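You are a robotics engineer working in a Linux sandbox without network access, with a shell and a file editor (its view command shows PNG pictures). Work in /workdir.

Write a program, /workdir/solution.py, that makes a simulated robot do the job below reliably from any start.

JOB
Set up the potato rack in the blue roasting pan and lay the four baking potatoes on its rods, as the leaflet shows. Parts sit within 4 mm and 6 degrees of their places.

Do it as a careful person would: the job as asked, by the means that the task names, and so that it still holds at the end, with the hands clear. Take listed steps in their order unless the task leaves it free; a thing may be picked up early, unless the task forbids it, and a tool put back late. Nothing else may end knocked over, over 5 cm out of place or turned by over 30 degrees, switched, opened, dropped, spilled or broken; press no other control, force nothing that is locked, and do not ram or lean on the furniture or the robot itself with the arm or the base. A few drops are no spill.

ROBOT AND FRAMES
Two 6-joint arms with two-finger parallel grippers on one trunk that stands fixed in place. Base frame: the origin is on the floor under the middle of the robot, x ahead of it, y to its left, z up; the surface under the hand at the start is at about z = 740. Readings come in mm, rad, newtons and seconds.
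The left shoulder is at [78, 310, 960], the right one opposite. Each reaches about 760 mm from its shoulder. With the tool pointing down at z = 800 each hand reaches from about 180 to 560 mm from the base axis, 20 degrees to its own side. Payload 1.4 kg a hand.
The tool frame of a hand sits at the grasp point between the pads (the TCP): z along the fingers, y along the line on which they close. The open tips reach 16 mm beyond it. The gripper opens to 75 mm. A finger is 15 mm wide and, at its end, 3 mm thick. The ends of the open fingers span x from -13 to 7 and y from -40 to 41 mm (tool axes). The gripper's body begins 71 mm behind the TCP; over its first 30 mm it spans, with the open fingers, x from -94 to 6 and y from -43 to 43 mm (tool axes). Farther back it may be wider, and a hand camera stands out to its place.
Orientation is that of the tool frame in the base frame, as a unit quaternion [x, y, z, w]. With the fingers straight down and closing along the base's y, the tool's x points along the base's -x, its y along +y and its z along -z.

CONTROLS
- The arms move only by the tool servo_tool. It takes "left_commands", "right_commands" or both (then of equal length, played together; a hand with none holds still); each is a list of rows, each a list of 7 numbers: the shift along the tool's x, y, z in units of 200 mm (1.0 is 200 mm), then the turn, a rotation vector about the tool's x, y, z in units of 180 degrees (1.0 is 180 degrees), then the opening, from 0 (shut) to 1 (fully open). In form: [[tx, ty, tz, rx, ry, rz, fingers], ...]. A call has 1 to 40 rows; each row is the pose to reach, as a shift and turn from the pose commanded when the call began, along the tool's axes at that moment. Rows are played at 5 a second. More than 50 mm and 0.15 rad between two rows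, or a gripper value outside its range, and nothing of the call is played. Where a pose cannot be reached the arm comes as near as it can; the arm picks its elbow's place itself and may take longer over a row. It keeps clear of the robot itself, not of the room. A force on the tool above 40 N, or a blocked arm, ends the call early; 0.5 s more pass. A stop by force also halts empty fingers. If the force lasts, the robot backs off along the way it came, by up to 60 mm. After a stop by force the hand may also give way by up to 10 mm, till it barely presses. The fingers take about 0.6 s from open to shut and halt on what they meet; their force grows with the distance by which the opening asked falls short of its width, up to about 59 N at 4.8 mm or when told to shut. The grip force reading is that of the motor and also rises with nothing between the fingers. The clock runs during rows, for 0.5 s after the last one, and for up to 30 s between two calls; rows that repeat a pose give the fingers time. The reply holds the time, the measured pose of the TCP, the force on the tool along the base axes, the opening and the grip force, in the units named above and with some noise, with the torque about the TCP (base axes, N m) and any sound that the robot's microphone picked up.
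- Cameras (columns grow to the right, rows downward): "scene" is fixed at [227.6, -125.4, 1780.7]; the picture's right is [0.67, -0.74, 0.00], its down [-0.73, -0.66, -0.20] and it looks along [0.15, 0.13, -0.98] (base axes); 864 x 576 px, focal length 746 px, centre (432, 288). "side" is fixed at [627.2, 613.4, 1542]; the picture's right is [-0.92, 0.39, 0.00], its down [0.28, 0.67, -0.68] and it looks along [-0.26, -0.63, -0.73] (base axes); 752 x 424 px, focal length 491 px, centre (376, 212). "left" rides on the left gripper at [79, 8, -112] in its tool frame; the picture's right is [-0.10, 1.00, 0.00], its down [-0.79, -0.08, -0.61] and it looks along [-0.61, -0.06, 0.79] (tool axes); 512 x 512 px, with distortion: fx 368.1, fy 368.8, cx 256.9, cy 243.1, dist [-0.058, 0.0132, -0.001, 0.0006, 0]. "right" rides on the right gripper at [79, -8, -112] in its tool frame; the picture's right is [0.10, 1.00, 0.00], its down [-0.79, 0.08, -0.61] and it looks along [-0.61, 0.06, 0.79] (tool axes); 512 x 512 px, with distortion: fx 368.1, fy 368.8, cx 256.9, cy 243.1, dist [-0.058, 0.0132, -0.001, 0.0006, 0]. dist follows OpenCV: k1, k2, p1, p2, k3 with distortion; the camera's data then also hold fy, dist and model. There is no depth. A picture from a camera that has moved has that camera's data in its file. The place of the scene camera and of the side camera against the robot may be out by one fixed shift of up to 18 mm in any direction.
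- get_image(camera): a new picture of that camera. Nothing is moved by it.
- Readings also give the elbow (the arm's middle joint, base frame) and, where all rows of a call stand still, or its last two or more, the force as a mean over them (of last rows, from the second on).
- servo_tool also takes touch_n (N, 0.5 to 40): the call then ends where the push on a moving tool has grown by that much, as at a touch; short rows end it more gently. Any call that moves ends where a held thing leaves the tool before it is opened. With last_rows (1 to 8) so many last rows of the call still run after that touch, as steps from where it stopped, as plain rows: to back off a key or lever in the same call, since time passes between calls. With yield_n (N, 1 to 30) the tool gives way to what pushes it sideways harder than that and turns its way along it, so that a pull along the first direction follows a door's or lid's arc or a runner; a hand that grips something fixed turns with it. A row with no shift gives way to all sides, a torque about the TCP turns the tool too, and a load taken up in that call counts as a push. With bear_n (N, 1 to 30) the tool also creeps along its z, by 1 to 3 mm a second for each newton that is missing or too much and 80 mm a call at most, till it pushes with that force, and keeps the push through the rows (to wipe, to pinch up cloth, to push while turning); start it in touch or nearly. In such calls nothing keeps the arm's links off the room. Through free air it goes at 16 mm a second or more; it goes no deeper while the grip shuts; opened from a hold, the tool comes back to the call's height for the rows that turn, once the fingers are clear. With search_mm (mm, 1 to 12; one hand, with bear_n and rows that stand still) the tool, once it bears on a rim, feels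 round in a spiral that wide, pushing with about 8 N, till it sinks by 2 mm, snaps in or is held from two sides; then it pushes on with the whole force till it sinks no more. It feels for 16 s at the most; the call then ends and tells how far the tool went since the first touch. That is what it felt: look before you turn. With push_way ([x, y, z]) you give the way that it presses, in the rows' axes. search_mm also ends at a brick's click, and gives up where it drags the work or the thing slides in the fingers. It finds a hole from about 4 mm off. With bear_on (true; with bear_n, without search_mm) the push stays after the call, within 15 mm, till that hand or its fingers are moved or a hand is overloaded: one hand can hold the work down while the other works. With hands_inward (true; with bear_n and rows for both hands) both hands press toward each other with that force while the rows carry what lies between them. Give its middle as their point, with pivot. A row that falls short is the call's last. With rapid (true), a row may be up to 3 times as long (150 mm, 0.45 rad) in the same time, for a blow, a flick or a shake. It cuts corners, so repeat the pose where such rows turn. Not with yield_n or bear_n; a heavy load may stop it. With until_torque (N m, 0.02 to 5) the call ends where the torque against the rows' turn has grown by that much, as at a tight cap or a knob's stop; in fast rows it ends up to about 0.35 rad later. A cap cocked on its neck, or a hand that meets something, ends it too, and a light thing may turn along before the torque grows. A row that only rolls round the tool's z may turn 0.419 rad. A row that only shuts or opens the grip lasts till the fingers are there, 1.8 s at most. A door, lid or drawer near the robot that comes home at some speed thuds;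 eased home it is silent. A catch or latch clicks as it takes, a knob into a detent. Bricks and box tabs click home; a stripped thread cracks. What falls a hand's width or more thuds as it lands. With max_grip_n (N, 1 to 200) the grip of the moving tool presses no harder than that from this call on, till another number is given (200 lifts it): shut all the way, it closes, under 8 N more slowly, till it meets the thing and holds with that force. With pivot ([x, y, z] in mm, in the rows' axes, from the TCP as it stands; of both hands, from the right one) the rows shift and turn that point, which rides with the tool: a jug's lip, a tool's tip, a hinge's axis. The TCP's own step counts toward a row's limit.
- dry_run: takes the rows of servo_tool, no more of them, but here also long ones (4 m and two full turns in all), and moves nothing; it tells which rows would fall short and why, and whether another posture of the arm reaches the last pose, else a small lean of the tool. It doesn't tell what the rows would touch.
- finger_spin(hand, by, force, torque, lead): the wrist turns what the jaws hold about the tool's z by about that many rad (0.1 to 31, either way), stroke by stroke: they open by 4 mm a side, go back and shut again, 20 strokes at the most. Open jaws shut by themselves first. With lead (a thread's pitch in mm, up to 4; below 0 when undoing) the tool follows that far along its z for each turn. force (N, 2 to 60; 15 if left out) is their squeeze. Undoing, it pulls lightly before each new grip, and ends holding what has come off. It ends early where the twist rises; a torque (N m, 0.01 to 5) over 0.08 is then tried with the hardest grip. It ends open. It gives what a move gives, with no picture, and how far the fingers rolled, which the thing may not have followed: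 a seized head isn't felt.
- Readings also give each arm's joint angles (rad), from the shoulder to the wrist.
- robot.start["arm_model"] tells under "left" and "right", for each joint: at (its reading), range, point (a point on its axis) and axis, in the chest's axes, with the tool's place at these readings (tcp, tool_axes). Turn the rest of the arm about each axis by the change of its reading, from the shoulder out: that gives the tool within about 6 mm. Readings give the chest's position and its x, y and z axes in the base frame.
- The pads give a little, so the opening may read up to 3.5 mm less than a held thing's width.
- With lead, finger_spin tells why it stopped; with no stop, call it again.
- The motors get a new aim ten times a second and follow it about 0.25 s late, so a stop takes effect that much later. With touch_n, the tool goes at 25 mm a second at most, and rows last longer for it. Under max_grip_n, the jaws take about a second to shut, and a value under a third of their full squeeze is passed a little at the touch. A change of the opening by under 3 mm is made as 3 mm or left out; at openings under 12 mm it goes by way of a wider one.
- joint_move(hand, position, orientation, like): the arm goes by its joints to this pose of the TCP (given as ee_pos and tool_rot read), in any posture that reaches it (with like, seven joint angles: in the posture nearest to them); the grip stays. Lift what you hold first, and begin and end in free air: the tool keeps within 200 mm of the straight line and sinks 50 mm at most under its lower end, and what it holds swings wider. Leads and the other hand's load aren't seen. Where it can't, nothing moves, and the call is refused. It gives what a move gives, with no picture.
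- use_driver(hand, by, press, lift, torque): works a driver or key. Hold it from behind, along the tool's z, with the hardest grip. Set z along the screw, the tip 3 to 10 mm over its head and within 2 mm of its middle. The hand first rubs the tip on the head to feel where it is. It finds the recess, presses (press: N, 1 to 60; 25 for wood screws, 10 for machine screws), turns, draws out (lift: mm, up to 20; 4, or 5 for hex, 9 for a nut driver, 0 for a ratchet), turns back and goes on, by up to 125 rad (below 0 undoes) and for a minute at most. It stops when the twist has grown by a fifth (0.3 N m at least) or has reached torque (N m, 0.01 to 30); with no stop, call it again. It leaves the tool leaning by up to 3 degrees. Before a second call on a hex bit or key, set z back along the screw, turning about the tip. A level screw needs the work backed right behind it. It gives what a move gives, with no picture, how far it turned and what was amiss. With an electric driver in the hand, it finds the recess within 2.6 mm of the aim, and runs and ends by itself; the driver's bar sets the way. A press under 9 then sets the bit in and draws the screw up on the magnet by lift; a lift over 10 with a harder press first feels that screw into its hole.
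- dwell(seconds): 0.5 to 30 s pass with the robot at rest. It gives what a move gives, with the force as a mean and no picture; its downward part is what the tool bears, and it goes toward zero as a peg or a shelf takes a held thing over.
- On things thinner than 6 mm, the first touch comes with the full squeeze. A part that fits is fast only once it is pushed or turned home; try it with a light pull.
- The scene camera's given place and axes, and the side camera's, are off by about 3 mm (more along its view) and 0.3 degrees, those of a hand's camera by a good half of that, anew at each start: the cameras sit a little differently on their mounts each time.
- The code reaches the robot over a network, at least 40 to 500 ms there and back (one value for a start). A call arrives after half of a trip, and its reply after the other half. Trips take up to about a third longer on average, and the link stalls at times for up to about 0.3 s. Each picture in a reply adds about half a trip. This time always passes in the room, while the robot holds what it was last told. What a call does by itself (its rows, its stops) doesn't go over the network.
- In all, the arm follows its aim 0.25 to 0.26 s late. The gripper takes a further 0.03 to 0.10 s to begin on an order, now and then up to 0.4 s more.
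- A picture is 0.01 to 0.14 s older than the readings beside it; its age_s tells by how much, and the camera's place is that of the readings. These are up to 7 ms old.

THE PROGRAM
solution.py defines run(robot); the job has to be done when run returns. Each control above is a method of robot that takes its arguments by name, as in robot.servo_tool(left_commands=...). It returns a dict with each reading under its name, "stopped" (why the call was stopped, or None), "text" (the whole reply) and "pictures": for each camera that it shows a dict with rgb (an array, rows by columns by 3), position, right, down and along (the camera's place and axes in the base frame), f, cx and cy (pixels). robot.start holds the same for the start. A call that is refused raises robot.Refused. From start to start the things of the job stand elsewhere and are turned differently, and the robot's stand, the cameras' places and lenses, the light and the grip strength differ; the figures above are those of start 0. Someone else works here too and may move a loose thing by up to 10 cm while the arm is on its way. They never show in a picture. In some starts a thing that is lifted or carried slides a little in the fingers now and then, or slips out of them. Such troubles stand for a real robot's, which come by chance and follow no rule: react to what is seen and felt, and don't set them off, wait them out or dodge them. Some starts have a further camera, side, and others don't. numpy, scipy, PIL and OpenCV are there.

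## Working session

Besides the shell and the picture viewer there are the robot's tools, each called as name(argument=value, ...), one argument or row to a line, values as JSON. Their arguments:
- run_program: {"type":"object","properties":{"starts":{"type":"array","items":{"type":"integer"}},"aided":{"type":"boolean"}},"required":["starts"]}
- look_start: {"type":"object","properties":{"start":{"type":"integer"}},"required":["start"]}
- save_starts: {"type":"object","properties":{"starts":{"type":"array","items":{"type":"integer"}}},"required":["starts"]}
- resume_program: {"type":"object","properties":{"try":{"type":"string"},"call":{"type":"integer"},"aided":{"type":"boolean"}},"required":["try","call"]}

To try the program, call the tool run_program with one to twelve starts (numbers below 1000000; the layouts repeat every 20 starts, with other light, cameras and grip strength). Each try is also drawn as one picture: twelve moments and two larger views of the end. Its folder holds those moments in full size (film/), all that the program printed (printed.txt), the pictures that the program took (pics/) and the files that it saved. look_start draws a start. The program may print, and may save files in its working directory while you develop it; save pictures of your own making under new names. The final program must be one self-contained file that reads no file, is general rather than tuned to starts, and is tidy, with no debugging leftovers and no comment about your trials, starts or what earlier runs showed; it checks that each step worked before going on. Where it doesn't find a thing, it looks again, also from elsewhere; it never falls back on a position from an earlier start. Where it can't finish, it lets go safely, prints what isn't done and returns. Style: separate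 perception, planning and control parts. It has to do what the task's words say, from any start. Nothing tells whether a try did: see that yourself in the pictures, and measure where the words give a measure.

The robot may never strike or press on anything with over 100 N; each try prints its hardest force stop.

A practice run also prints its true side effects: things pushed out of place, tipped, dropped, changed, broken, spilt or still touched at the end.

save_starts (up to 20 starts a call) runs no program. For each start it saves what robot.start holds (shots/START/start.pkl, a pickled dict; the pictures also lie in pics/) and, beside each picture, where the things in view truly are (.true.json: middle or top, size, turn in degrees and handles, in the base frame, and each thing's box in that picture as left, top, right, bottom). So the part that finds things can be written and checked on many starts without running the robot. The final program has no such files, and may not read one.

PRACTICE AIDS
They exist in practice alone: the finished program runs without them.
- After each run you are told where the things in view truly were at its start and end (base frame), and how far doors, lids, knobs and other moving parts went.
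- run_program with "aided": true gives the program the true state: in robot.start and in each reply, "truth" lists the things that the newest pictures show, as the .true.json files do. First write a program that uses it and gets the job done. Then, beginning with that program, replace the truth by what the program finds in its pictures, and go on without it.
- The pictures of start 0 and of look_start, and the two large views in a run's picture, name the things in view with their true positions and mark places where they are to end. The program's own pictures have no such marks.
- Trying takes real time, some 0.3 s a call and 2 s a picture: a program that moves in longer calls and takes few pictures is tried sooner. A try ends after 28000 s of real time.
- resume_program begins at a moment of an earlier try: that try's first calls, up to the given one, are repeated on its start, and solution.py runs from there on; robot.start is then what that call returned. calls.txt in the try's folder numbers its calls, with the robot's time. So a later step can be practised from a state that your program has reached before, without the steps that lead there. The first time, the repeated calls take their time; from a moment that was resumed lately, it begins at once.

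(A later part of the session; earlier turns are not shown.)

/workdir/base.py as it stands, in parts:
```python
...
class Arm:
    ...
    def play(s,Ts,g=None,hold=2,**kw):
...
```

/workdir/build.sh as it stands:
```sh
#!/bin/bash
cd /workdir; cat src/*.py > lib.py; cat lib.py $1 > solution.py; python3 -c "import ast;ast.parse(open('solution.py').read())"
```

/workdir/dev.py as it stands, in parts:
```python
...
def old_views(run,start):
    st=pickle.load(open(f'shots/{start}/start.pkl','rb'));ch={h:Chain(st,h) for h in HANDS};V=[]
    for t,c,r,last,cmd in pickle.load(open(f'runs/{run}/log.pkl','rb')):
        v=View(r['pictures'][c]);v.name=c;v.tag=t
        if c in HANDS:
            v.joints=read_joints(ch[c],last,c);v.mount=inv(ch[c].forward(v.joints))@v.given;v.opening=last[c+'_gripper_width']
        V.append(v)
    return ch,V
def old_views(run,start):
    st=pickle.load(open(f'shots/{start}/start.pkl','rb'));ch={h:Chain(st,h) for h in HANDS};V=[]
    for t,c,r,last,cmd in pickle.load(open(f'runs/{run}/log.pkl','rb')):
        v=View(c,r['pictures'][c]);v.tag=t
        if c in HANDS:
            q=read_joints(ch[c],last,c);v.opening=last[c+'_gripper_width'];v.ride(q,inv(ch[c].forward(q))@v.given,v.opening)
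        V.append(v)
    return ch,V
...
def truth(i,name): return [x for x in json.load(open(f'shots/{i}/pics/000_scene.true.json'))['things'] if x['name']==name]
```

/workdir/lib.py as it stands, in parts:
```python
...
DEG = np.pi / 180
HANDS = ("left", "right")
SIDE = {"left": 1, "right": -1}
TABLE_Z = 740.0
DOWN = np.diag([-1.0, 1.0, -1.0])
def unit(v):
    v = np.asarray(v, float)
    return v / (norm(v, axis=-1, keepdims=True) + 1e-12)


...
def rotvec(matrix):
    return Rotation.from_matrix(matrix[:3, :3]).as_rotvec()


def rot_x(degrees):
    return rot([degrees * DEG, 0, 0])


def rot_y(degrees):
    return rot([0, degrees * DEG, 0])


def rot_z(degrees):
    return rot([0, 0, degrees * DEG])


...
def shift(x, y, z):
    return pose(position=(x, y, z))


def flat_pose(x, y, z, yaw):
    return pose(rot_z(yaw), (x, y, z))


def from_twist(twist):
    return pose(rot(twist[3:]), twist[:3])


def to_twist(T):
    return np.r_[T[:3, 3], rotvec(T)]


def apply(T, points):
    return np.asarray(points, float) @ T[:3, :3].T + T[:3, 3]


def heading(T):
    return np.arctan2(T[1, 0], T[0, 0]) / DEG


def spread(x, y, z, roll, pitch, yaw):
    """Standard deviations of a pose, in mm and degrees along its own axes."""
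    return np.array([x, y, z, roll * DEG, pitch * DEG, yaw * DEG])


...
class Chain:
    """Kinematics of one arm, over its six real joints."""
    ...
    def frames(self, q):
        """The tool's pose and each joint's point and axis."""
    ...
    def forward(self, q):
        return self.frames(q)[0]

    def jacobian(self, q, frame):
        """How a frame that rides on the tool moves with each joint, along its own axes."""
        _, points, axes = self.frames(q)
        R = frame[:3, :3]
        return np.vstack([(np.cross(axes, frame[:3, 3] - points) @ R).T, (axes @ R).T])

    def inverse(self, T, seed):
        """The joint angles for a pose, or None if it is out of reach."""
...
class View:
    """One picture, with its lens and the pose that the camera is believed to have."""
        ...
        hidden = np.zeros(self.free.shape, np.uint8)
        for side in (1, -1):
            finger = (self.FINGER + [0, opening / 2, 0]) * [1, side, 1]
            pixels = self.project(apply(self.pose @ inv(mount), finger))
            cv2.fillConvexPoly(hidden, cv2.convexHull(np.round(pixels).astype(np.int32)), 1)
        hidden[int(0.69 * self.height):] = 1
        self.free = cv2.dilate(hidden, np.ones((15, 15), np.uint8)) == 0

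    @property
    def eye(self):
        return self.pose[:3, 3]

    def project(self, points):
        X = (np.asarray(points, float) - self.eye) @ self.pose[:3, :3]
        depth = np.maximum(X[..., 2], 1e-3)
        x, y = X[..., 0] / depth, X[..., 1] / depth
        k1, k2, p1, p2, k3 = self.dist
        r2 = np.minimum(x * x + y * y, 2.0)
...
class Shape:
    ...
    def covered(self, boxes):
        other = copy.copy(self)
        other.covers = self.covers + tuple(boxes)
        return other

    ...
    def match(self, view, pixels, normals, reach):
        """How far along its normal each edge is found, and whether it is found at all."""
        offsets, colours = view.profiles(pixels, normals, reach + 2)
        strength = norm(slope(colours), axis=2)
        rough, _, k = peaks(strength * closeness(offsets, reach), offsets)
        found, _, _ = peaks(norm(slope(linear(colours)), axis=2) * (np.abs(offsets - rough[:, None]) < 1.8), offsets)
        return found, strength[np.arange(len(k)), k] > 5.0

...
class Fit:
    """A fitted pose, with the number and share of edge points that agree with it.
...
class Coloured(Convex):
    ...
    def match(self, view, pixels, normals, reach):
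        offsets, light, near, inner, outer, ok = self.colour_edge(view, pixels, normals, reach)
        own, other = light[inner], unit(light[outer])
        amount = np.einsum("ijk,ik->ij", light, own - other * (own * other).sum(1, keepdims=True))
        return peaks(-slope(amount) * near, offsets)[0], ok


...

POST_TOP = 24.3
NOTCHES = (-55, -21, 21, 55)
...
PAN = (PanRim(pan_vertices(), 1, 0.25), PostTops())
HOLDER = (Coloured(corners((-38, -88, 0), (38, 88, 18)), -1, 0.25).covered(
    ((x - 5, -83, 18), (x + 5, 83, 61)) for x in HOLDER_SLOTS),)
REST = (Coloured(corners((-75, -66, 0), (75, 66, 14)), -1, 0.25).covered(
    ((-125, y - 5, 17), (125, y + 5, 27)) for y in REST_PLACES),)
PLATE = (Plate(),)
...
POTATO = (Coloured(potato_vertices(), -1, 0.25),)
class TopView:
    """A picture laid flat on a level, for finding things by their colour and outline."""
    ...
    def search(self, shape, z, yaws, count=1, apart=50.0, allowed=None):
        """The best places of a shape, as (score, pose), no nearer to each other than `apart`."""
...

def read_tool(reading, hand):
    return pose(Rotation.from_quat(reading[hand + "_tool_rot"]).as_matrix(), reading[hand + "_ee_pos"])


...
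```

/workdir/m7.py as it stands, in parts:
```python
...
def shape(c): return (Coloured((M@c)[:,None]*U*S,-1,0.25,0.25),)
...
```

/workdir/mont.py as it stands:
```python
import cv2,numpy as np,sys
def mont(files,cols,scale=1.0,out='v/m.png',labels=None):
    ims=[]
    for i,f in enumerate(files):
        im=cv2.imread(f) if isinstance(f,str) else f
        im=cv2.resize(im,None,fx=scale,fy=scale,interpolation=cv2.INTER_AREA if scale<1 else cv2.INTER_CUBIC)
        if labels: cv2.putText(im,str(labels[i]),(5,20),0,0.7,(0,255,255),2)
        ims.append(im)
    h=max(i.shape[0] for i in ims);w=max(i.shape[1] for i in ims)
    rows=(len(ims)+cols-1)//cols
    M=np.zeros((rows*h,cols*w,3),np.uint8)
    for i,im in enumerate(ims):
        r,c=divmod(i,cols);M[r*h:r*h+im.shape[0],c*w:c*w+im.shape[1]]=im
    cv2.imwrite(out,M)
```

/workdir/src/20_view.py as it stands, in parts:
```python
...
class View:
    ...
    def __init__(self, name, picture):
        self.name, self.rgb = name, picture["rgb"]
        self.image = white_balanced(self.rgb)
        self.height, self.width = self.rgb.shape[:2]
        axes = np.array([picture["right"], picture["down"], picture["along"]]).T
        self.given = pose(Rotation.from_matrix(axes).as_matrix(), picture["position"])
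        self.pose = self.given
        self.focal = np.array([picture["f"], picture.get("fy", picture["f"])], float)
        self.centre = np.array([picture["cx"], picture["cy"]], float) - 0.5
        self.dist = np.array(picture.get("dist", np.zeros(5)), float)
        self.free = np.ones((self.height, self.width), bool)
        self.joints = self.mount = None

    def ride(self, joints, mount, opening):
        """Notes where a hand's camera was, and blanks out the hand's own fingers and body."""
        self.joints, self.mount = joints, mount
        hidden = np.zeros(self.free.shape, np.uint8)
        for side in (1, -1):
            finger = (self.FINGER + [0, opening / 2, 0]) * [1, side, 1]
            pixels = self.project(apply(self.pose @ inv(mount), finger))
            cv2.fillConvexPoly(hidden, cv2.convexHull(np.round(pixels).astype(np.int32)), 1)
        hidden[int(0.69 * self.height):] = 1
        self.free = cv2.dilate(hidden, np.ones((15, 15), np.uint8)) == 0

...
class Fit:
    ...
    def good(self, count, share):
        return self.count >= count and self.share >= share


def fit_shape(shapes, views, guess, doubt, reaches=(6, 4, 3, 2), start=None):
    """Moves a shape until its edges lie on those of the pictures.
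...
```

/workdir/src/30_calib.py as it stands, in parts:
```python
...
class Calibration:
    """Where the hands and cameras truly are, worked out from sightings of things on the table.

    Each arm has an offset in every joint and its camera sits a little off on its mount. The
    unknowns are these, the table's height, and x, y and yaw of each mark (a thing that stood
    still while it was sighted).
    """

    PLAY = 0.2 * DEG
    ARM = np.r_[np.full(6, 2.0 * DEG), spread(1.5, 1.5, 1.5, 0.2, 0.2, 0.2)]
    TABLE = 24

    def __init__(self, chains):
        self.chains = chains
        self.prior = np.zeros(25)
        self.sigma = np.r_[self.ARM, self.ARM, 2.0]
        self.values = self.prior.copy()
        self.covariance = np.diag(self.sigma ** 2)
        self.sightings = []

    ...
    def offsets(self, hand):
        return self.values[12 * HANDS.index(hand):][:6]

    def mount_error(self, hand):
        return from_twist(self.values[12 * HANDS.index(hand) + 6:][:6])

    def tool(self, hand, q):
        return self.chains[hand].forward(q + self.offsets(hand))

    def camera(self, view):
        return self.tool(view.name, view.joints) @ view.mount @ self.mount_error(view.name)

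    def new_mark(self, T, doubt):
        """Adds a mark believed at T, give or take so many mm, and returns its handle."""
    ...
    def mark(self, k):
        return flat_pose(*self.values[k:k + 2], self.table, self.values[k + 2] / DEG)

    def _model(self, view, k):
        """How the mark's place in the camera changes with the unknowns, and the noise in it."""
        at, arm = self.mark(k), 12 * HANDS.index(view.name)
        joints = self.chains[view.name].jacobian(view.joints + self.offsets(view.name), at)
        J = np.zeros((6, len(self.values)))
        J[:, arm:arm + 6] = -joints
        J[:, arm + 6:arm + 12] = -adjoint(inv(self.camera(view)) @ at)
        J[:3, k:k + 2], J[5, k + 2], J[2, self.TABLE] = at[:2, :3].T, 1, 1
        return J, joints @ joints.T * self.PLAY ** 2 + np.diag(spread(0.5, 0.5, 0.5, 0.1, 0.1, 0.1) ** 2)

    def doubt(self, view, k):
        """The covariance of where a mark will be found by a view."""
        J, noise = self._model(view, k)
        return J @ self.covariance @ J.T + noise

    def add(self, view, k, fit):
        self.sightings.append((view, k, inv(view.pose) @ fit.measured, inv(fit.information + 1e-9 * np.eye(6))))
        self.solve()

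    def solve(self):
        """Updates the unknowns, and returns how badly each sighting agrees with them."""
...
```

```bash
cd /workdir; python3 - <<'E'
p='/workdir/src/30_calib.py';s=open(p).read()
s=s.replace('''    Each arm has an offset in every joint and its camera sits a little off on its mount. The
    unknowns are these, the table's height, and x, y and yaw of each mark (a thing that stood
    still while it was sighted).
    """

    PLAY = 0.2 * DEG
    ARM = np.r_[np.full(6, 2.0 * DEG), spread(1.5, 1.5, 1.5, 0.2, 0.2, 0.2)]
    TABLE = 24
''','''    Each arm has an offset and some play in every joint, and its camera sits a little off on its
    mount. The unknowns are these, the table's height, and x, y and yaw of each mark (a thing
    that stood still while it was sighted).
    """

    SCATTER = 0.1 * DEG
    ARM_PRIOR = np.r_[np.zeros(12), np.full(6, 0.12 * DEG)]
    ARM_SIGMA = np.r_[np.full(6, 2.0 * DEG), spread(1.5, 1.5, 1.5, 0.2, 0.2, 0.2), np.full(6, 0.1 * DEG)]
    TABLE = 36
''').replace('''        self.prior = np.zeros(25)
        self.sigma = np.r_[self.ARM, self.ARM, 2.0]
''','''        self.prior = np.r_[self.ARM_PRIOR, self.ARM_PRIOR, 0.0]
        self.sigma = np.r_[self.ARM_SIGMA, self.ARM_SIGMA, 2.0]
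''').replace('12 * HANDS','18 * HANDS').replace('''    def tool(self, hand, q):
        return self.chains[hand].forward(q + self.offsets(hand))

    def camera(self, view):
        return self.tool(view.name, view.joints) @ view.mount @ self.mount_error(view.name)
''','''    def play(self, hand):
        return self.values[18 * HANDS.index(hand) + 12:][:6]

    def angles(self, hand, readings, slack):
        """The true joint angles; slack tells to which side (-1 to 1) each joint's play is taken up."""
        return readings + self.offsets(hand) - self.play(hand) * slack

    def camera(self, view):
        tool = self.chains[view.name].forward(self.angles(view.name, view.joints, view.slack))
        return tool @ view.mount @ self.mount_error(view.name)
''').replace('''        J[:, arm:arm + 6] = -joints
''','''        J[:, arm:arm + 6], J[:, arm + 12:arm + 18] = -joints, joints * view.slack
''').replace('self.PLAY','self.SCATTER').replace("spread(0.5, 0.5, 0.5, 0.1, 0.1, 0.1)","spread(0.4, 0.4, 0.4, 0.08, 0.08, 0.08)")
open(p,'w').write(s)
p='/workdir/src/20_view.py';s=open(p).read()
s=s.replace("self.joints = self.mount = None","self.joints = self.slack = self.mount = None").replace("def ride(self, joints, mount, opening)","def ride(self, joints, slack, mount, opening)").replace("self.joints, self.mount = joints, mount","self.joints, self.slack, self.mount = joints, slack, mount")
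open(p,'w').write(s)
p='/workdir/dev.py';s=open(p).read()
s=s.replace("v.ride(q,inv","pq=prev.get(c,q);prev[c]=q;v.ride(q,np.clip((q-pq)/(0.3*DEG),-1,1),inv").replace("for h in HANDS};V=[]","for h in HANDS};V=[];prev={}")
open(p,'w').write(s)
E
./build.sh; cat > m10.py <<'E'
from dev import *
for run,s in (('005_start16',16),('003_start3',3)):
  for use in (0,1):
    ch,V=old_views(run,s);t=truth(s,'roasting pan')[0];pl=truth(s,'notched plate')
    C=Calibration(ch);kp=C.new_mark(flat_pose(*t['centre'][:2],740,t['yaw']+90),1)
    kh=C.new_mark(flat_pose(*np.mean([p['centre'][:2] for p in pl],0),740,pl[0]['yaw']+90),1);seen=set()
    for v in V:
        if v.name not in HANDS or v.tag in('rest','pot','pot2'): continue
        v.slack=v.slack*use
        for sh,k in ((PAN,kp),(HOLDER,kh)):
            v.pose=C.camera(v);T=C.mark(k);st=None
            if v.name not in seen:
                sc,st=TopView(v,T[:2,3]-200,T[:2,3]+200,760).search(sh[0],740,heading(T)+np.arange(-9,10,3))[0];seen.add(v.name)
                st=fit_shape(sh[:1],[v],T,C.doubt(v,k)*2,(24,16,10,6),start=st).pose
            f=fit_shape(sh,[v],T,C.doubt(v,k)*3,(10,6,4,3,2),start=st)
            if f.good(40,0.55): C.add(v,k,f)
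    m=C.solve();print(run,use,len(m),np.sqrt((m**2).mean()).round(2),np.median(m).round(2),C.play('right')/DEG,C.play('left')/DEG,np.sqrt(np.diag(C.covariance))[30:36]/DEG)
E
python3 m10.py
```

```text
005_start16 0 45 1.72 1.53 [0.12 0.12 0.12 0.12 0.12 0.12] [0.12 0.12 0.12 0.12 0.12 0.12] [0.1 0.1 0.1 0.1 0.1 0.1]
005_start16 1 45 1.45 1.38 [ 0.16  0.04 -0.02  0.02  0.03  0.09] [0.12 0.06 0.03 0.05 0.07 0.06] [0.03 0.03 0.03 0.03 0.04 0.05]
003_start3 0 53 1.99 1.83 [0.12 0.12 0.12 0.12 0.12 0.12] [0.12 0.12 0.12 0.12 0.12 0.12] [0.1 0.1 0.1 0.1 0.1 0.1]
003_start3 1 53 1.66 1.4 [0.13 0.04 0.07 0.04 0.08 0.06] [0.18 0.07 0.03 0.05 0.06 0.07] [0.03 0.03 0.05 0.04 0.04 0.04]
```

```bash
cd /workdir; python3 - <<'E'
p='/workdir/src/30_calib.py';s=open(p).read()
s=s.replace("SCATTER = 0.1 * DEG","SCATTER = 0.09 * DEG").replace("np.full(6, 0.12 * DEG)]","np.array([0.15, 0.05, 0.04, 0.04, 0.06, 0.07]) * DEG]").replace("np.full(6, 0.1 * DEG)]","np.full(6, 0.04 * DEG)]")
s=s[:s.index("def read_tool")]
s=s.replace('''    def camera(self, view):
        tool = self.chains[view.name].forward(self.angles(view.name, view.joints, view.slack))
        return tool @ view.mount @ self.mount_error(view.name)
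''','''    def tool(self, view):
        return self.chains[view.name].forward(self.angles(view.name, view.joints, view.slack))

    def camera(self, view):
        return self.tool(view) @ view.mount @ self.mount_error(view.name)
''')
open(p,'w').write(s)
p='/workdir/src/20_view.py';s=open(p).read()
s=s.replace('''    @property
    def eye(self):''','''    def without(self, points, margin=5):
        """The same view with the convex hull of these points blanked out."""
        other = copy.copy(self)
        points = points[(points - self.eye) @ self.pose[:3, 2] > 10]
        if len(points) > 2:
            hull = cv2.convexHull(np.clip(self.project(points), -9999, 9999).astype(np.int32))
            hidden = cv2.fillConvexPoly(np.zeros(self.free.shape, np.uint8), hull, 1)
            other.free = self.free & (cv2.dilate(hidden, np.ones((2 * margin + 1,) * 2, np.uint8)) == 0)
        return other

    @property
    def eye(self):''')
open(p,'w').write(s)
E
cat > src/35_scene.py <<'E'
class Landmark:
    """A thing that stands flat on the table, followed from picture to picture."""

    def __init__(self, shapes, calibration, T):
        self.shapes, self.calibration = shapes, calibration
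        self.mark = calibration.new_mark(T, 12.0)

    @property
    def pose(self):
        return self.calibration.mark(self.mark)

    def touched(self, doubt=2.0):
        """Allows for the thing having been nudged."""
        self.mark = self.calibration.new_mark(self.pose, doubt)

    def sight(self, view, covers=()):
        """Fits the thing in a view near where it was, and lets the calibration learn from that."""
        view.pose = self.calibration.camera(view)
        doubt = self.calibration.doubt(view, self.mark)
        shapes = [shape.covered(covers) for shape in self.shapes]
        start = None
        if np.sqrt(doubt[0, 0] + doubt[1, 1]) > 8:
            start = self._search(view, shapes, 70, 9, doubt)
        fit = fit_shape(shapes, [view], self.pose, 2 * doubt, (10, 6, 4, 3, 2), start)
        miss = to_twist(inv(self.pose) @ fit.pose)
        if not fit.good(35, 0.55) or miss @ np.linalg.solve(doubt, miss) > 40:
            return None
        self.calibration.add(view, self.mark, fit)
        return fit

    def find_again(self, view, covers=()):
        """Looks for the thing in a wider area, in case it has been moved."""
        view.pose = self.calibration.camera(view)
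        shapes = [shape.covered(covers) for shape in self.shapes]
        doubt = np.diag(spread(60, 60, 3, 0.5, 0.5, 20) ** 2)
        start = self._search(view, shapes, 130, 45, doubt)
        fit = fit_shape(shapes, [view], self.pose, doubt, (6, 4, 3, 2), start)
        if not fit.good(60, 0.65):
            return None
        self.mark = self.calibration.new_mark(fit.pose, 8.0)
        return self.sight(view, covers)

    def _search(self, view, shapes, distance, turn, doubt):
        T, outline = self.pose, shapes[0]
        top = TopView(view, T[:2, 3] - distance - 160, T[:2, 3] + distance + 160, T[2, 3] + 16)
        _, start = top.search(outline, T[2, 3], heading(T) + np.arange(-turn, turn + 1, 3),
                              allowed=lambda places: norm(places[..., :2] - T[:2, 3], axis=-1) < distance)[0]
        return fit_shape([outline], [view], T, 2 * doubt, (24, 16, 10), start).pose


def survey(view):
    """The rough places of all things in a picture from above; None for what isn't seen."""
    top = TopView(view, (200, -640), (800, 580), TABLE_Z + 18)
    taken, found = [], {}

    def free(places):
        clear = np.ones(places.shape[:2], bool)
        for T, half_x, half_y in taken:
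            local = apply(inv(T), places)
            clear &= (np.abs(local[..., 0]) > half_x + 15) | (np.abs(local[..., 1]) > half_y + 15)
        return clear

    for name, shapes in (("pan", PAN), ("rest", REST), ("holder", HOLDER)):
        score, T = top.search(shapes[0], TABLE_Z, range(-90, 90, 3), allowed=free)[0]
        found[name] = T if score > 0.56 else None
        if found[name] is not None:
            taken.append((T, *shapes[0].vertices.max(0)[:2]))
    places = top.search(POTATO[0], TABLE_Z + POTATO_HEIGHT, range(-90, 90, 10), 4, allowed=free)
    found["potatoes"] = [T for score, T in places if score > 0.65]
    return found


E
sed -i 's/^POST_TOP = 24.3/POST_TOP = 24.3\nPOTATO_HEIGHT = 20.3/' src/25_things.py
cat > src/40_plan.py <<'E'
# ======================================================================================
# PLANNING
# ======================================================================================

def grasp(pitch, roll, point):
    """The tool's pose in a thing's frame: closing across it, with the camera on its -x side."""
    return pose(rot_x(roll) @ rot_y(-pitch) @ DOWN, point)


def lifted(T, height):
    return shift(0, 0, height) @ T


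def aim_camera(mount, target, yaw, pitch, distance, row_angle):
    """The tool's pose that puts a target so far from the camera, and so many degrees up the picture."""
    R = rot_z(yaw) @ rot_y(-pitch) @ DOWN
    sight = apply(mount, distance * np.array([0, -np.sin(row_angle * DEG), np.cos(row_angle * DEG)]))
    return pose(R, np.asarray(target, float) - R @ sight)


def hand_balls(opening):
    """The hand as balls in the tool's frame: x, y, z and radius."""
    balls = [(85, 0, -122, 24), (45, 0, -130, 22), (-44, 0, -135, 42), (-44, 0, -185, 42)]
    for side in (1, -1):
        y = opening / 2
        balls += [(2, side * (y + 1.5), 13, 4), (-2, side * (y + 3), 0, 7), (-6, side * (y + 6), -18, 11),
                  (-12, side * (y + 10), -42, 17), (-36, side * (y + 10), -55, 15),
                  (-12, side * max(28, y + 12), -82, 20), (-74, side * max(28, y + 12), -88, 20)]
    return np.array(balls, float)


def box_balls(low, high, radius):
    """A long thing as a row of balls along its x."""
    xs = np.linspace(low[0] + radius, high[0] - radius, int((high[0] - low[0]) / 14) + 1)
    zs = np.unique([low[2] + radius, high[2] - radius])
    return np.array([(x, 0, z, radius) for x in xs for z in zs], float)


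def moved_balls(T, balls):
    return np.c_[apply(T, balls[:, :3]), balls[:, 3]]


class Room:
    """What the arms have to keep clear of: the table and a set of named boxes."""

    def __init__(self):
        self.boxes = {}

    def put(self, name, T, low, high):
        self.boxes[name] = (inv(T), (np.asarray(low) + high) / 2, (np.asarray(high) - low) / 2)

    def drop(self, name):
        self.boxes.pop(name, None)

    def clearance(self, balls, ignore=()):
        least = (balls[:, 2] - balls[:, 3]).min() - TABLE_Z
        for name, (to_box, middle, half) in self.boxes.items():
            if name not in ignore:
                beyond = np.abs(apply(to_box, balls[:, :3]) - middle) - half
                gaps = norm(np.maximum(beyond, 0), axis=1) + np.minimum(beyond.max(1), 0) - balls[:, 3]
                least = min(least, gaps.min())
        return least


class Planner:
    """Postures and paths for one arm, in its true joint angles."""

    SEED = np.array([0.0, 0.8, 1.2, 0.6, 1.57, 0.0])

    def __init__(self, hand, calibration, room):
        self.hand, self.calibration, self.room = hand, calibration, room
        self.chain = calibration.chains[hand]
        self.load = np.zeros((0, 4))
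        self.opening = 75.0
        self.other_arm = np.zeros((0, 4))

    def angles(self, T, margin=0.07, seed=None):
        """The angles for a pose, or None unless it is well within reach."""
        if seed is None:
            seed = self.SEED + [np.arctan2(T[1, 3] - 310 * SIDE[self.hand], T[0, 3] - 78), 0, 0, 0, 0, 0]
        q = self.chain.inverse(T, seed)
        if q is None:
            return None
        readings = q - self.calibration.offsets(self.hand)
        room = min((readings - self.chain.range[:, 0]).min(), (self.chain.range[:, 1] - readings).min())
        return q if room > margin and readings[2] > 0.38 + margin else None

    def balls(self, q):
        """The arm, the hand and what it holds, as balls in the base frame."""
        T, joints, _ = self.chain.frames(q)
        forearm = [np.r_[joints[2] + (joints[3] - joints[2]) * t, 42] for t in (0, 0.33, 0.67, 1)]
        return np.vstack([moved_balls(T, np.vstack([hand_balls(self.opening), self.load])), forearm])

    def clearance(self, q, ignore=()):
        balls = self.balls(q)
        least = self.room.clearance(balls, ignore)
        trunk = np.hypot(np.maximum(balls[:, 0] - 130, 0), np.maximum(np.abs(balls[:, 1]) - 150, 0))
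        least = min(least, (trunk - balls[:, 3]).min())
        if len(self.other_arm):
            gaps = norm(balls[:, None, :3] - self.other_arm[:, :3], axis=2) - balls[:, 3:] - self.other_arm[:, 3]
            least = min(least, gaps.min() - 20)
        return least

    def first_free(self, poses, gap, ignore=()):
        """The first of some poses that is within reach and has that much room round it."""
        for T in poses:
            q = self.angles(T)
            if q is not None and self.clearance(q, ignore) >= gap:
                return T
        return None

    def between(self, a, b, step):
        """Angles on the way from a to b, about `step` mm apart at the tool."""
        A, B = self.chain.forward(a), self.chain.forward(b)
        length = max(norm(B[:3, 3] - A[:3, 3]), 300 * norm(rotvec(inv(A) @ B)), 300 * np.abs(b - a).max())
        count = max(1, int(np.ceil(length / step)))
        return [a + (b - a) * k / count for k in range(1, count + 1)]

    def straight(self, q, T, step):
        """Angles that take the tool along a straight line; None if that leaves the arm's reach."""
        A, path = self.chain.forward(q), []
        way = to_twist(inv(A) @ T)
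        count = max(1, int(np.ceil(max(norm(way[:3]), 300 * norm(way[3:])) / step)))
        for k in range(1, count + 1):
            q = self.angles(A @ from_twist(way * k / count), 0.01, q)
            if q is None:
                return None
            path.append(q)
        return path

    def route(self, q, T, gap=15.0):
        """Waypoints to a pose that keep clear of everything; None if there are none."""
        goal = self.angles(T, 0.02)
        if goal is None:
            return None
        A, ends = self.chain.forward(q), (self.clearance(q), self.clearance(goal))
        detours = [(0, 0), (25, 0), (50, 0), (40, 50), (85, 0), (80, 60), (130, 40), (110, 130)]
        leave = [self._detour(A, q, *d) for d in detours]
        enter = [self._detour(T, goal, *d) for d in detours]
        for i, j in sorted(itertools.product(range(len(detours)), repeat=2), key=lambda p: (max(p), sum(p))):
            if leave[i] is None or enter[j] is None:
                continue
            waypoints = [q] + [leave[i]] * (i > 0) + [enter[j]] * (j > 0) + [goal]
            path = [p for a, b in zip(waypoints, waypoints[1:]) for p in self.between(a, b, 15)]
            if all(self.clearance(p) >= min(gap, ends[0] - 2 + 2 * k, ends[1] - 2 + 2 * (len(path) - 1 - k))
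                   for k, p in enumerate(path)):
                return waypoints[1:]
        return None

    def _detour(self, T, q, up, back):
        inward = unit([78 - T[0, 3], 310 * SIDE[self.hand] - T[1, 3], 0])
        return self.angles(shift(*(back * inward + [0, 0, up])) @ T, 0.03, q)


E
cat > src/50_arm.py <<'E'
# ======================================================================================
# CONTROL
# ======================================================================================

class Trouble(Exception):
    """A step didn't go as planned."""


class Dropped(Trouble):
    """What the hand held has left it."""


class Arm:
    """Drives one arm by its joints, allowing for their friction and play."""

    LAG = np.array([0.25, 0.9, 0.55, 0.5, 0.4, 0.35]) * DEG
    SCATTER = np.array([0.08, 0.2, 0.25, 0.22, 0.14, 0.14]) * DEG

    def __init__(self, robot, hand, calibration, room):
        self.robot, self.hand, self.calibration = robot, hand, calibration
        self.chain, self.plan = calibration.chains[hand], Planner(hand, calibration, room)
        self.other = None
        self.slack, self.droop, self.push = np.zeros(6), np.zeros(6), np.zeros(6)
        self.reply = robot.start
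        self.readings = self._read(robot.start)
        self.aim = self.readings.copy()
        self.grip = 1.0
        self.mounts = [inv(self.chain.forward(self.readings)) @ View(hand, robot.start["pictures"][hand]).given]

    # ---- what the arm knows of itself

    @property
    def angles(self):
        return self.calibration.angles(self.hand, self.readings, self.slack)

    @property
    def tool(self):
        return self.chain.forward(self.angles)

    @property
    def opening(self):
        return self.reply[self.hand + "_gripper_width"]

    @property
    def mount(self):
        first = self.mounts[0]
        return first @ from_twist(np.median([to_twist(inv(first) @ m) for m in self.mounts], axis=0))

    def _read(self, reply):
        """The joint readings, made finer by the reading of the tool's place."""
        q = np.array(reply[self.hand + "_joint angles"])[Chain.JOINTS]
        place = self.chain.forward(q)[:3, 3]
        J = self.chain.jacobian(q, shift(*place))[:3]
        miss = np.array(reply[self.hand + "_ee_pos"]) - place
        return q + J.T @ np.linalg.solve(J @ J.T + 250 ** 2 * np.eye(3), miss)

    def _moved_to(self, readings):
        play = np.maximum(self.calibration.play(self.hand), 0.03 * DEG)
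        self.slack = np.clip(self.slack + (readings - self.readings) / play, -1, 1)
        self.readings = readings

    def look(self):
        view = View(self.hand, self.robot.get_image(camera=self.hand)["pictures"][self.hand])
        if len(self.mounts) < 25:
            self.mounts.append(inv(self.chain.forward(self.readings)) @ view.given)
        readings = self.chain.inverse(view.given @ inv(self.mount), self.readings)
        if readings is not None:
            self._moved_to(readings)
        view.ride(self.readings, self.slack, self.mount, self.opening)
        view.pose = self.calibration.camera(view)
        return view

    # ---- moves

    def _play(self, aims, **options):
        """Sends joint aims as rows, in as many calls as that takes."""
        for k in range(0, len(aims), 40):
            origin, part = inv(self.chain.forward(self.aim)), aims[k:k + 40]
            twists = [to_twist(origin @ self.chain.forward(aim)) for aim in part]
            rows = [[*(t[:3] / 200).tolist(), *(t[3:] / np.pi).tolist(), float(self.grip)] for t in twists]
            self.reply = self.robot.servo_tool(**{self.hand + "_commands": rows}, **options)
            self.aim = part[-1]
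            if self.reply["stopped"] or "as far as the arm can" in self.reply["text"]:
                self._moved_to(self._read(self.reply))
                self.aim = self.readings.copy()
                raise Trouble("the move ended early: %s" % (self.reply["stopped"] or self.reply["text"]))

    def follow(self, path, learn=True):
        """Goes through a list of true joint angles, each aim leading its joint by the joint's lag."""
        offsets, play = self.calibration.offsets(self.hand), self.calibration.play(self.hand)
        at, way, turned_at, aims = self.angles, np.zeros(6), self.readings, []
        for q in path:
            moves = np.abs(q - at) > 0.04 * DEG
            turned_at = np.where(moves & (np.sign(q - at) * way < 0), at - offsets + play * way, turned_at)
            way, at = np.where(moves, np.sign(q - at), way), np.where(moves, q, at)
            wanted = np.where(way != 0, at - offsets + play * way, self.readings)
            aims.append(wanted + self.droop + self.LAG * way + self.push * (self.push * way > 0))
        self._play(self._within_limits(aims) + [aims[-1]])
        self._moved_to(turned_at)
        self._moved_to(self._read(self.reply))
        if learn:
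            went = (self.readings - turned_at) * way > 0.08 * DEG
            self.droop += 0.6 * went * (self.aim - self.readings - self.droop - self.LAG * way)
            self.push = (~went) * way * (np.abs(self.push) * (self.push * way > 0) + 0.12 * DEG)

    def _within_limits(self, aims):
        """The same aims, with more in between wherever two lie too far apart for one row."""
        rows = [self.aim]
        for aim in aims:
            way = to_twist(inv(self.chain.forward(rows[-1])) @ self.chain.forward(aim))
            count = int(max(norm(way[:3]) / 45, norm(way[3:]) / 0.135)) + 1
            rows += [rows[-1] + (aim - rows[-1]) * k / count for k in range(1, count + 1)]
        return rows[1:]

    def travel(self, T, step=36.0):
        """Goes to a pose by a way that is clear of everything."""
        self.plan.other_arm = self.other.plan.balls(self.other.angles)
        waypoints = self.plan.route(self.angles, T)
        if waypoints is None:
            raise Trouble("no free way for the %s arm" % self.hand)
        path = [q for a, b in zip([self.angles] + waypoints, waypoints) for q in self.plan.between(a, b, step)]
        before = path[-2] if len(path) > 1 else self.angles
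        self.follow(path[:-1] + [before + (path[-1] - before) * t for t in (0.6, 0.9, 1.0)])

    def line(self, T, step=12.0, learn=True):
        path = self.plan.straight(self.angles, T, step)
        if path is None:
            raise Trouble("the %s arm can't reach there" % self.hand)
        self.follow(path, learn)

    def miss(self, point, goal, tolerance, sinking=False):
        """How far a frame on the tool is from its goal, in tolerances, and how each joint changes that.

        With `sinking`, the frame is judged where the shoulder's turn will bring it to the goal's height.
        """
        frame = self.tool @ point
        error, J = to_twist(inv(frame) @ goal), self.chain.jacobian(self.angles, frame)
        if sinking:
            up = goal[:3, 2] @ frame[:3, :3]
            arc = np.outer(J[:, 1], np.r_[up, 0, 0, 0]) / (up @ J[:3, 1])
            error, J = error - arc @ error, J - arc @ J
        return error / tolerance, J / tolerance[:, None]

    def settle(self, point, goal, tolerance, tries=6, sinking=False):
        """Nudges the joints that do most good until a frame on the tool is near enough its goal."""
        for _ in range(tries):
            error, J = self.miss(point, goal, tolerance, sinking)
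            if np.abs(error).max() < 1:
                return True
            best = (np.inf, None)
            for used in itertools.product((0, 1), repeat=6):
                A = J * used
                change = np.linalg.solve(A.T @ A + np.eye(6) / (3 * DEG) ** 2, A.T @ error)
                cost = norm(error - A @ change) ** 2 + norm(A * self.SCATTER) ** 2 + norm(change / (3 * DEG)) ** 2
                if any(used) and cost < best[0]:
                    best = (cost, change)
            self.follow([self.angles + best[1]])
        return np.abs(self.miss(point, goal, tolerance, sinking)[0]).max() < 1

    def sink(self, point, depth):
        """Lowers a frame on the tool by the shoulder alone, so that no other joint can jump."""
        frame = self.tool @ point
        rate = frame[2, :3] @ self.chain.jacobian(self.angles, frame)[:3, 1]
        turn = np.array([0, -depth / rate, 0, 0, 0, 0])
        self.follow([self.angles + turn * t for t in np.linspace(0.25, 1, 4)], learn=False)

    def fingers(self, opening, force=None):
        """Opens or shuts the fingers where the hand is."""
        self.grip, self.plan.opening = opening / 75, opening
        self._play([self.readings + self.droop] * 2, **({"max_grip_n": force} if force else {}))
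        self._moved_to(self._read(self.reply))


E
cat > src/60_job.py <<'E'
# ======================================================================================
# THE JOB
# ======================================================================================

PAN_FLOOR = 3.0
TOOL = np.eye(4)


class Job:
    def __init__(self, robot):
        self.robot = robot
        self.calibration = Calibration({hand: Chain(robot.start, hand) for hand in HANDS})
        self.room = Room()
        self.arms = {hand: Arm(robot, hand, self.calibration, self.room) for hand in HANDS}
        self.arms["left"].other, self.arms["right"].other = self.arms["right"], self.arms["left"]
        self.rack = []

    def overview(self):
        return View("scene", self.robot.get_image(camera="scene")["pictures"]["scene"])

    def park(self, arm):
        arm.travel(pose(DOWN, (280, 440 * SIDE[arm.hand], 960)))

    def find_things(self):
        self.room.put("unknown", shift(0, 0, TABLE_Z), (300, -700, 0), (800, 500, 100))
        for arm in self.arms.values():
            arm.fingers(0)
            self.park(arm)
        self.room.drop("unknown")
        found = survey(self.overview())
        self.pan = Landmark(PAN, self.calibration, found["pan"])
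        self.holder = Landmark(HOLDER, self.calibration, found["holder"])
        self.rest, self.potatoes = found["rest"], found["potatoes"]
        self.room.put("leaflet", shift(self.pan.pose[0, 3] + 100, self.pan.pose[1, 3], TABLE_Z) @ pose(rot_y(30)),
                      (0, -240, 0), (100, 240, 320))
        self.room.put("others", shift(0, self.rest[1, 3] - 130, TABLE_Z), (330, -400, 0), (800, 0, 120))
        self.update_room()

    def update_room(self):
        self.room.put("pan", self.pan.pose, (-85, -135, 0), (85, 135, 28))
        self.room.put("holder", self.holder.pose, (-38, -88, 0), (38, 88, 58))
        self.room.put("rest", self.rest, (-122, -66, 0), (122, 66, 30))
        for k, (low, high) in enumerate(self.rack):
            self.room.put("rack %d" % k, self.pan.pose, low, high)
        for k, T in enumerate(self.potatoes):
            self.room.put("potato %d" % k, T, (-44, -27, -20), (44, 27, 21))

    def look_at(self, arm, target, yaw, pitch, distance, row_angle, gap=25.0):
        """Takes a picture of a point from as near to the given way as the arm can."""
        arm.plan.other_arm = arm.other.plan.balls(arm.other.angles)
        changes = sorted(itertools.product((0, 12, -12, 25, -25, 45, -45), (0, 8, -8, 16, -16, 26), (0, -25, 30, 60)),
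                         key=lambda c: abs(c[0]) / 15 + abs(c[1]) / 8 + abs(c[2]) / 25)
        T = arm.plan.first_free((aim_camera(arm.mount, target, yaw + a, pitch + b, distance + c, row_angle)
                                 for a, b, c in changes), gap)
        if T is None:
            raise Trouble("the %s arm has no place to look from" % arm.hand)
        arm.travel(T)
        return arm.look()

    def calibrate(self, arm):
        inward = -SIDE[arm.hand]
        for yaw, pitch, distance, share, gap in ((20, 0, 330, 0.2, 70), (55, 5, 310, 0.4, 50),
                                                 (90, 15, 280, 0.6, 40), (25, 25, 240, 0.1, 35)):
            target = (1 - share) * self.pan.pose[:3, 3] + share * self.holder.pose[:3, 3] + [0, 0, 20]
            view = self.look_at(arm, target, inward * yaw, pitch, distance, 12, gap)
            self.pan.sight(view)
            self.holder.sight(view)
            self.update_room()


E
cat > dbg.py <<'E'
# ---------------- dev only
import pickle,time
np.set_printoptions(precision=2,suppress=True,linewidth=200)
def tw(T):
    t=to_twist(T);return np.r_[t[:3],t[3:]/DEG]
VIEWS=[];FITS=[];TRUTH={}
_look=Arm.look
def look_(s):
    v=_look(s);v.index=len(VIEWS);v.opening=s.opening;VIEWS.append(v);return v
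Arm.look=look_
_fit=fit_shape
def fit_shape(shapes,views,guess,doubt,reaches=(6,4,3,2),start=None):
    f=_fit(shapes,views,guess,doubt,reaches,start)
    if reaches[-1]<4:
        for v in views:
            U=[];M=[]
            for sh in shapes:
                p,uv,n=sh.outline(v,f.pose)
                if len(p): o,ok=sh.match(v,uv,n,3);U.append(uv);M.append((uv+n*o[:,None])[ok])
            if U: FITS.append((getattr(v,'index',-1),np.vstack(U),np.vstack(M)))
        print('   fit',[getattr(v,'index',-1) for v in views],type(shapes[0]).__name__,f.count,round(f.share,2),tw(inv(guess)@f.pose))
    return f
class Spy:
    def __init__(s,r): s.r=r;s.start=r.start;s.Refused=r.Refused;s.n=0
    def __getattr__(s,k):
        def f(**kw):
            r=getattr(s.r,k)(**kw);s.n+=1
            if r.get('truth'): TRUTH['t']=r['truth']
            if r.get('stopped') or 'sound' in r['text'].lower(): print('  !!',s.n,r.get('stopped'),[l for l in r['text'].split('\n') if 'sound' in l.lower()])
            return r
        return f
def dump(job=None):
    out=[]
    for v in VIEWS:
        w=copy.copy(v);w.image=None;w.free=None;out.append(w.__dict__)
    pickle.dump((out,FITS),open('views.pkl','wb'))
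def true(name):
    t=TRUTH.get('t',[]);t=t['things'] if isinstance(t,dict) else t
    return [(x['centre'],x['yaw'],x['tilt']) for x in t if name in x['name']]
E
cat > e1.py <<'E'
PLATE_BALLS=box_balls((-80,0,0),(80,0,52),3)
def plate(job,arm,slot):
    side=SIDE[arm.hand]
    place=lambda pan: pan@shift(0,110*side,PAN_FLOOR)
    src=lambda holder: holder@shift(slot,0,6)@pose(rot_z(-90*side))
    for pitch in (20,25,30,35,40):
        G=grasp(pitch,0,(0,0,36))
        if all(arm.plan.angles(lifted(T@G,h)) is not None for T in (place(job.pan.pose),src(job.holder.pose)) for h in (0,50)): break
    print('pitch',pitch)
    arm.fingers(30)
    arm.travel(lifted(src(job.holder.pose)@G,55))
    v=arm.look();f=job.holder.sight(v);S=src(job.calibration.camera(v)@inv(v.pose)@f.pose)
    arm.line(S@G)
    print('settle',arm.settle(inv(G),S,spread(2,1,2,1,1,0.7)),tw(inv(S)@arm.tool@inv(G)))
    v=arm.look();f=job.holder.sight(v)
    arm.fingers(0,200);print('width',arm.opening,arm.reply[arm.hand+'_grip_force'])
    held=inv(arm.tool)@S;print('held',tw(held@G))
    v=arm.look();g=held.copy()
    arm.line(lifted(arm.tool,50));print('droop',arm.droop/DEG,tw(inv(S)@arm.tool@inv(G)))
    job.holder.touched()
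    def inhand(v,held):
        tool=v.pose@inv(v.mount@job.calibration.mount_error(arm.hand))
        f=fit_shape(PLATE,[v],tool@held,spread(2,1,2,.3,1.5,.3),(8,5,3,2));return inv(tool)@f.pose
    held=inhand(arm.look(),inv(G));print('inhand',tw(G@held))
    arm.plan.load=moved_balls(held,PLATE_BALLS)
    arm.travel(lifted(place(job.pan.pose)@inv(held),60))
    entry=lambda pan: pan@shift(0,110*side,POST_TOP)
    tol=spread(1,0.35,1,1.5,1,0.2)
    for k in range(8):
        v=arm.look();held=inhand(v,held)
        tool=v.pose@inv(v.mount@job.calibration.mount_error(arm.hand))
        w=v.without(apply(tool@held,PLATE[0].vertices));f=job.pan.sight(w)
        if f is None: print('no pan');pan=job.pan.pose
        else: pan=job.calibration.camera(w)@inv(w.pose)@f.pose
        E=entry(pan);rel=tw(inv(E)@arm.tool@held);err=arm.miss(held,E,tol,True)[0]
        print(k,'rel',rel,'err',err,'held',tw(G@held),true('plate'),true('pan'))
        if k==0:
            q=arm.plan.angles(E@inv(held));J=arm.chain.jacobian(q,E);q[1]+=10/J[2,1]
            arm.line(arm.chain.forward(q));continue
        if abs(err).max()<1.3: break
        print('  settle',arm.settle(held,E,tol,sinking=True),arm.miss(held,E,tol,True)[0],Spy_.n)
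    arm.sink(held,rel[2]+10)
    print('sunk',tw(inv(E)@arm.tool@held),arm.reply[arm.hand+'_contact_force'])
    v=arm.look();held=inhand(v,held);print(true('plate'))
    if (inv(E)@arm.tool@held)[2,3]<-4:
        arm.line(lifted(place(pan)@inv(held),-2),5,False)
        print('down',tw(inv(place(pan))@arm.tool@held),arm.reply[arm.hand+'_contact_force'])
        arm.look();arm.fingers(20);arm.plan.load=np.zeros((0,4))
        arm.line(lifted(arm.tool,50));arm.look();print(true('plate'),true('pan'))
        job.pan.touched();job.rack.append(((-81,110*side-4,0),(81,110*side+4,56)));job.update_room()
    else: arm.line(lifted(arm.tool,40));arm.look();raise Trouble('blocked')
def run(robot):
    global Spy_
    robot=Spy_=Spy(robot);job=Job(robot)
    try:
        job.find_things();print(tw(job.pan.pose),tw(job.holder.pose),tw(job.rest),len(job.potatoes))
        for h,slot in (('right',24),('left',-24)):
            arm=job.arms[h];job.calibrate(arm);print(job.calibration.solve(),job.calibration.offsets(h)/DEG,tw(job.pan.pose),tw(job.holder.pose),true('pan'))
            plate(job,arm,slot);arm.fingers(0);job.park(arm)
    except Trouble as e: print('TROUBLE',e)
    finally: dump()
E
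cat dbg.py e1.py > extra.py; ./build.sh extra.py
cat > sim.py <<'E'
# kinematic stand-in, only to catch coding errors
import pickle,numpy as np,lib
from lib import *
class Fake:
    class Refused(Exception): pass
    def __init__(s,i):
        s.start=pickle.load(open(f'shots/{i}/start.pkl','rb'));s.ch={h:Chain(s.start,h) for h in HANDS};s.r=dict(s.start)
        s.q={h:np.array(s.start[h+'_joint angles'])[Chain.JOINTS] for h in HANDS}
        s.m={h:inv(s.ch[h].forward(s.q[h]))@View(h,s.start['pictures'][h]).given for h in HANDS}
    def servo_tool(s,**kw):
        for h in HANDS:
            if h+'_commands' in kw:
                T0=s.ch[h].forward(s.q[h]);P=np.eye(4)
                for r in kw[h+'_commands']:
                    D=from_twist(np.r_[np.array(r[:3])*200,np.array(r[3:6])*np.pi]);d=to_twist(inv(P)@D);assert norm(d[:3])<50 and norm(d[3:])<.15;P=D
                    s.q[h]=s.ch[h].inverse(T0@D,s.q[h])
                q=np.zeros(7);q[Chain.JOINTS]=s.q[h];s.r.update({h+'_joint angles':q,h+'_ee_pos':(T0@D)[:3,3],h+'_gripper_width':r[6]*75})
        return dict(s.r,stopped=None,text='')
    def get_image(s,camera):
        p=dict(s.start['pictures'][camera])
        if camera in HANDS:
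            T=s.ch[camera].forward(s.q[camera])@s.m[camera];p.update(position=T[:3,3],right=T[:3,0],down=T[:3,1],along=T[:3,2])
        return dict(pictures={camera:p},stopped=None,text='')
E
python3 - <<'E'
import solution as S,sim,time
t=time.time()
S.Landmark.sight=lambda s,v,covers=():S.Fit(s.pose,99,1)
S.fit_shape=lambda sh,v,g,*a,**k:S.Fit(g,99,1)
S.dump=lambda:0
S.run(sim.Fake(1));print(time.time()-t)
E
```

```text
[585.  -5. 740.   0.   0.   0.] [412.5  25.  740.    0.    0.   12. ] [ 495.  -242.5  740.     0.     0.    12. ] 4
[] [0. 0. 0. 0. 0. 0.] [585.  -5. 740.   0.   0.   0.] [412.5  25.  740.    0.    0.   12. ] []
pitch 20
settle False [-6.62  2.22 -9.8   1.11  1.08 -0.88]
width 0.0 0.0
held [-7.11 -0.28 -4.49  0.52 -0.9  -1.11]
droop [ 0.04  0.42  0.28 -0.24 -0.16 -0.17] [-3.2  -2.83 57.52 -0.3   0.12 -0.7 ]
inhand [ 0.  0.  0. -0. -0.  0.]
0 rel [-2.68 -3.09 28.   -0.55  1.1  -0.4 ] err [10.92 17.56  0.27  1.06 -3.93  1.98] held [ 0.  0.  0. -0. -0.  0.] [] []
1 rel [ 4.29  8.22 17.73  1.18 -1.9   1.26] err [  1.02 -17.77   0.09  -0.38   0.13  -6.23] held [ 0.  0.  0. -0. -0.  0.] [] []
  settle False [-1.3  -4.01  0.01  0.32  0.44 -2.94] 38
2 rel [ 2.54  1.88  3.76 -0.34 -0.81  0.58] err [-1.3  -4.01  0.01  0.32  0.44 -2.94] held [ 0. -0.  0. -0. -0.  0.] [] []
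  settle False [-1.25 -3.77 -0.03 -0.33 -0.15 -2.97] 45
3 rel [ -3.36  -0.33 -12.53   0.05   1.42   0.58] err [-1.25 -3.77 -0.03 -0.33 -0.15 -2.97] held [-0. -0.  0. -0. -0.  0.] [] []
  settle False [-1.26 -3.59 -0.07 -0.96 -0.75 -3.02] 52
4 rel [-10.55  -2.88 -29.26   0.41   3.77   0.51] err [-1.26 -3.59 -0.07 -0.96 -0.75 -3.02] held [ 0.  0.  0. -0. -0.  0.] [] []
  settle False [-1.32 -3.48 -0.13 -1.58 -1.39 -3.08] 59
5 rel [-19.33  -5.87 -46.57   0.73   6.29   0.37] err [-1.32 -3.48 -0.13 -1.58 -1.39 -3.08] held [ 0.  0.  0. -0. -0.  0.] [] []
  settle False [-2.26  1.83 -0.28 -0.   -0.93 -1.69] 66
6 rel [-28.99 -11.79 -64.51  -2.42   7.83   0.3 ] err [-2.26  1.83 -0.28 -0.   -0.93 -1.69] held [ 0.  0.  0. -0. -0.  0.] [] []
  settle False [-1.25  1.02 -0.21  0.66 -1.28 -1.74] 73
7 rel [-44.95 -17.18 -85.49  -4.36  10.73   0.43] err [-1.25  1.02 -0.21  0.66 -1.28 -1.74] held [ 0.  0.  0. -0. -0.  0.] [] []
  settle False [-1.85  3.63 -0.32  1.07 -1.69 -0.09] 80
sunk [-18.35  -8.64 -19.61  -2.54   4.28   0.14] [-0.5, -0.4, 0.2]
[]
down [ 4.84 -1.07  3.56  0.93 -0.75 -0.8 ] [-0.5, -0.4, 0.2]
[] []
[] [0. 0. 0. 0. 0. 0.] [585.  -5. 740.   0.   0.   0.] [412.5  25.  740.    0.    0.   12. ] []
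pitch 25
settle False [-4.99 -2.52 -7.52 -1.52  2.81  0.56]
width 0.0 0.1
held [-1.57 -1.86 -3.02 -0.66 -2.16  1.02]
droop [-0.04  0.39  0.04 -0.31 -0.17 -0.15] [ 4.82  7.07 60.65  0.15  0.56  0.57]
inhand [ 0. -0.  0. -0.  0.  0.]
0 rel [-0.72  4.84 28.69  0.5   0.87  0.63] err [  8.93 -23.3    0.21  -1.09  -3.7   -3.11] held [ 0. -0.  0. -0.  0.  0.] [] []
1 rel [ 4.38 -7.47 18.07 -1.19 -1.96 -1.21] err [ 0.96 15.16  0.08  0.35  0.19  5.98] held [ 0. -0.  0. -0.  0.  0.] [] []
  settle False [-4.1  -3.78  0.1  -0.37  0.72  0.85] 122
2 rel [ 5.81  0.64  5.26  0.35 -1.23 -0.16] err [-4.1  -3.78  0.1  -0.37  0.72  0.85] held [ 0. -0.  0. -0.  0.  0.] [] []
  settle False [-2.42 -2.29 -0.09  0.78 -0.38  1.69] 129
3 rel [ -3.29   2.97 -15.54  -0.59   1.93  -0.3 ] err [-2.42 -2.29 -0.09  0.78 -0.38  1.69] held [ 0. -0.  0. -0.  0.  0.] [] []
  settle False [-1.8  -2.72 -0.1  -0.21 -0.    0.71] 136
4 rel [-14.68   7.43 -39.47   1.88   4.03  -0.16] err [-1.8  -2.72 -0.1  -0.21 -0.    0.71] held [ 0. -0.  0. -0.  0.  0.] [] []
  settle False [ 0.4  -7.52  0.11  0.84 -1.56  1.51] 143
5 rel [-30.    13.76 -62.21   1.18   8.15  -0.09] err [ 0.4  -7.52  0.11  0.84 -1.56  1.51] held [ 0. -0.  0. -0.  0.  0.] [] []
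  settle False [  1.23 -10.79   0.49   0.04  -1.79   0.45] 150
6 rel [-49.06  22.07 -87.81   3.63  11.45   0.04] err [  1.23 -10.79   0.49   0.04  -1.79   0.45] held [ 0. -0.  0. -0.  0.  0.] [] []
  settle False [ 1.15 -4.15  0.46 -0.04 -2.16  2.71] 157
7 rel [ -75.12   30.03 -116.57    5.19   15.76   -0.34] err [ 1.15 -4.15  0.46 -0.04 -2.16  2.71] held [ 0. -0.  0. -0.  0.  0.] [] []
  settle False [-0.69 -3.07 -0.07 -1.25 -1.97 -0.92] 164
sunk [-40.86  17.68 -23.9    3.77   6.69  -0.02] [-0.3, -0.6, 0.1]
[]
down [ -3.01   3.71 -13.36  -0.21   1.23   0.71] [-0.3, -0.6, 0.1]
[] []
3.171377182006836
```

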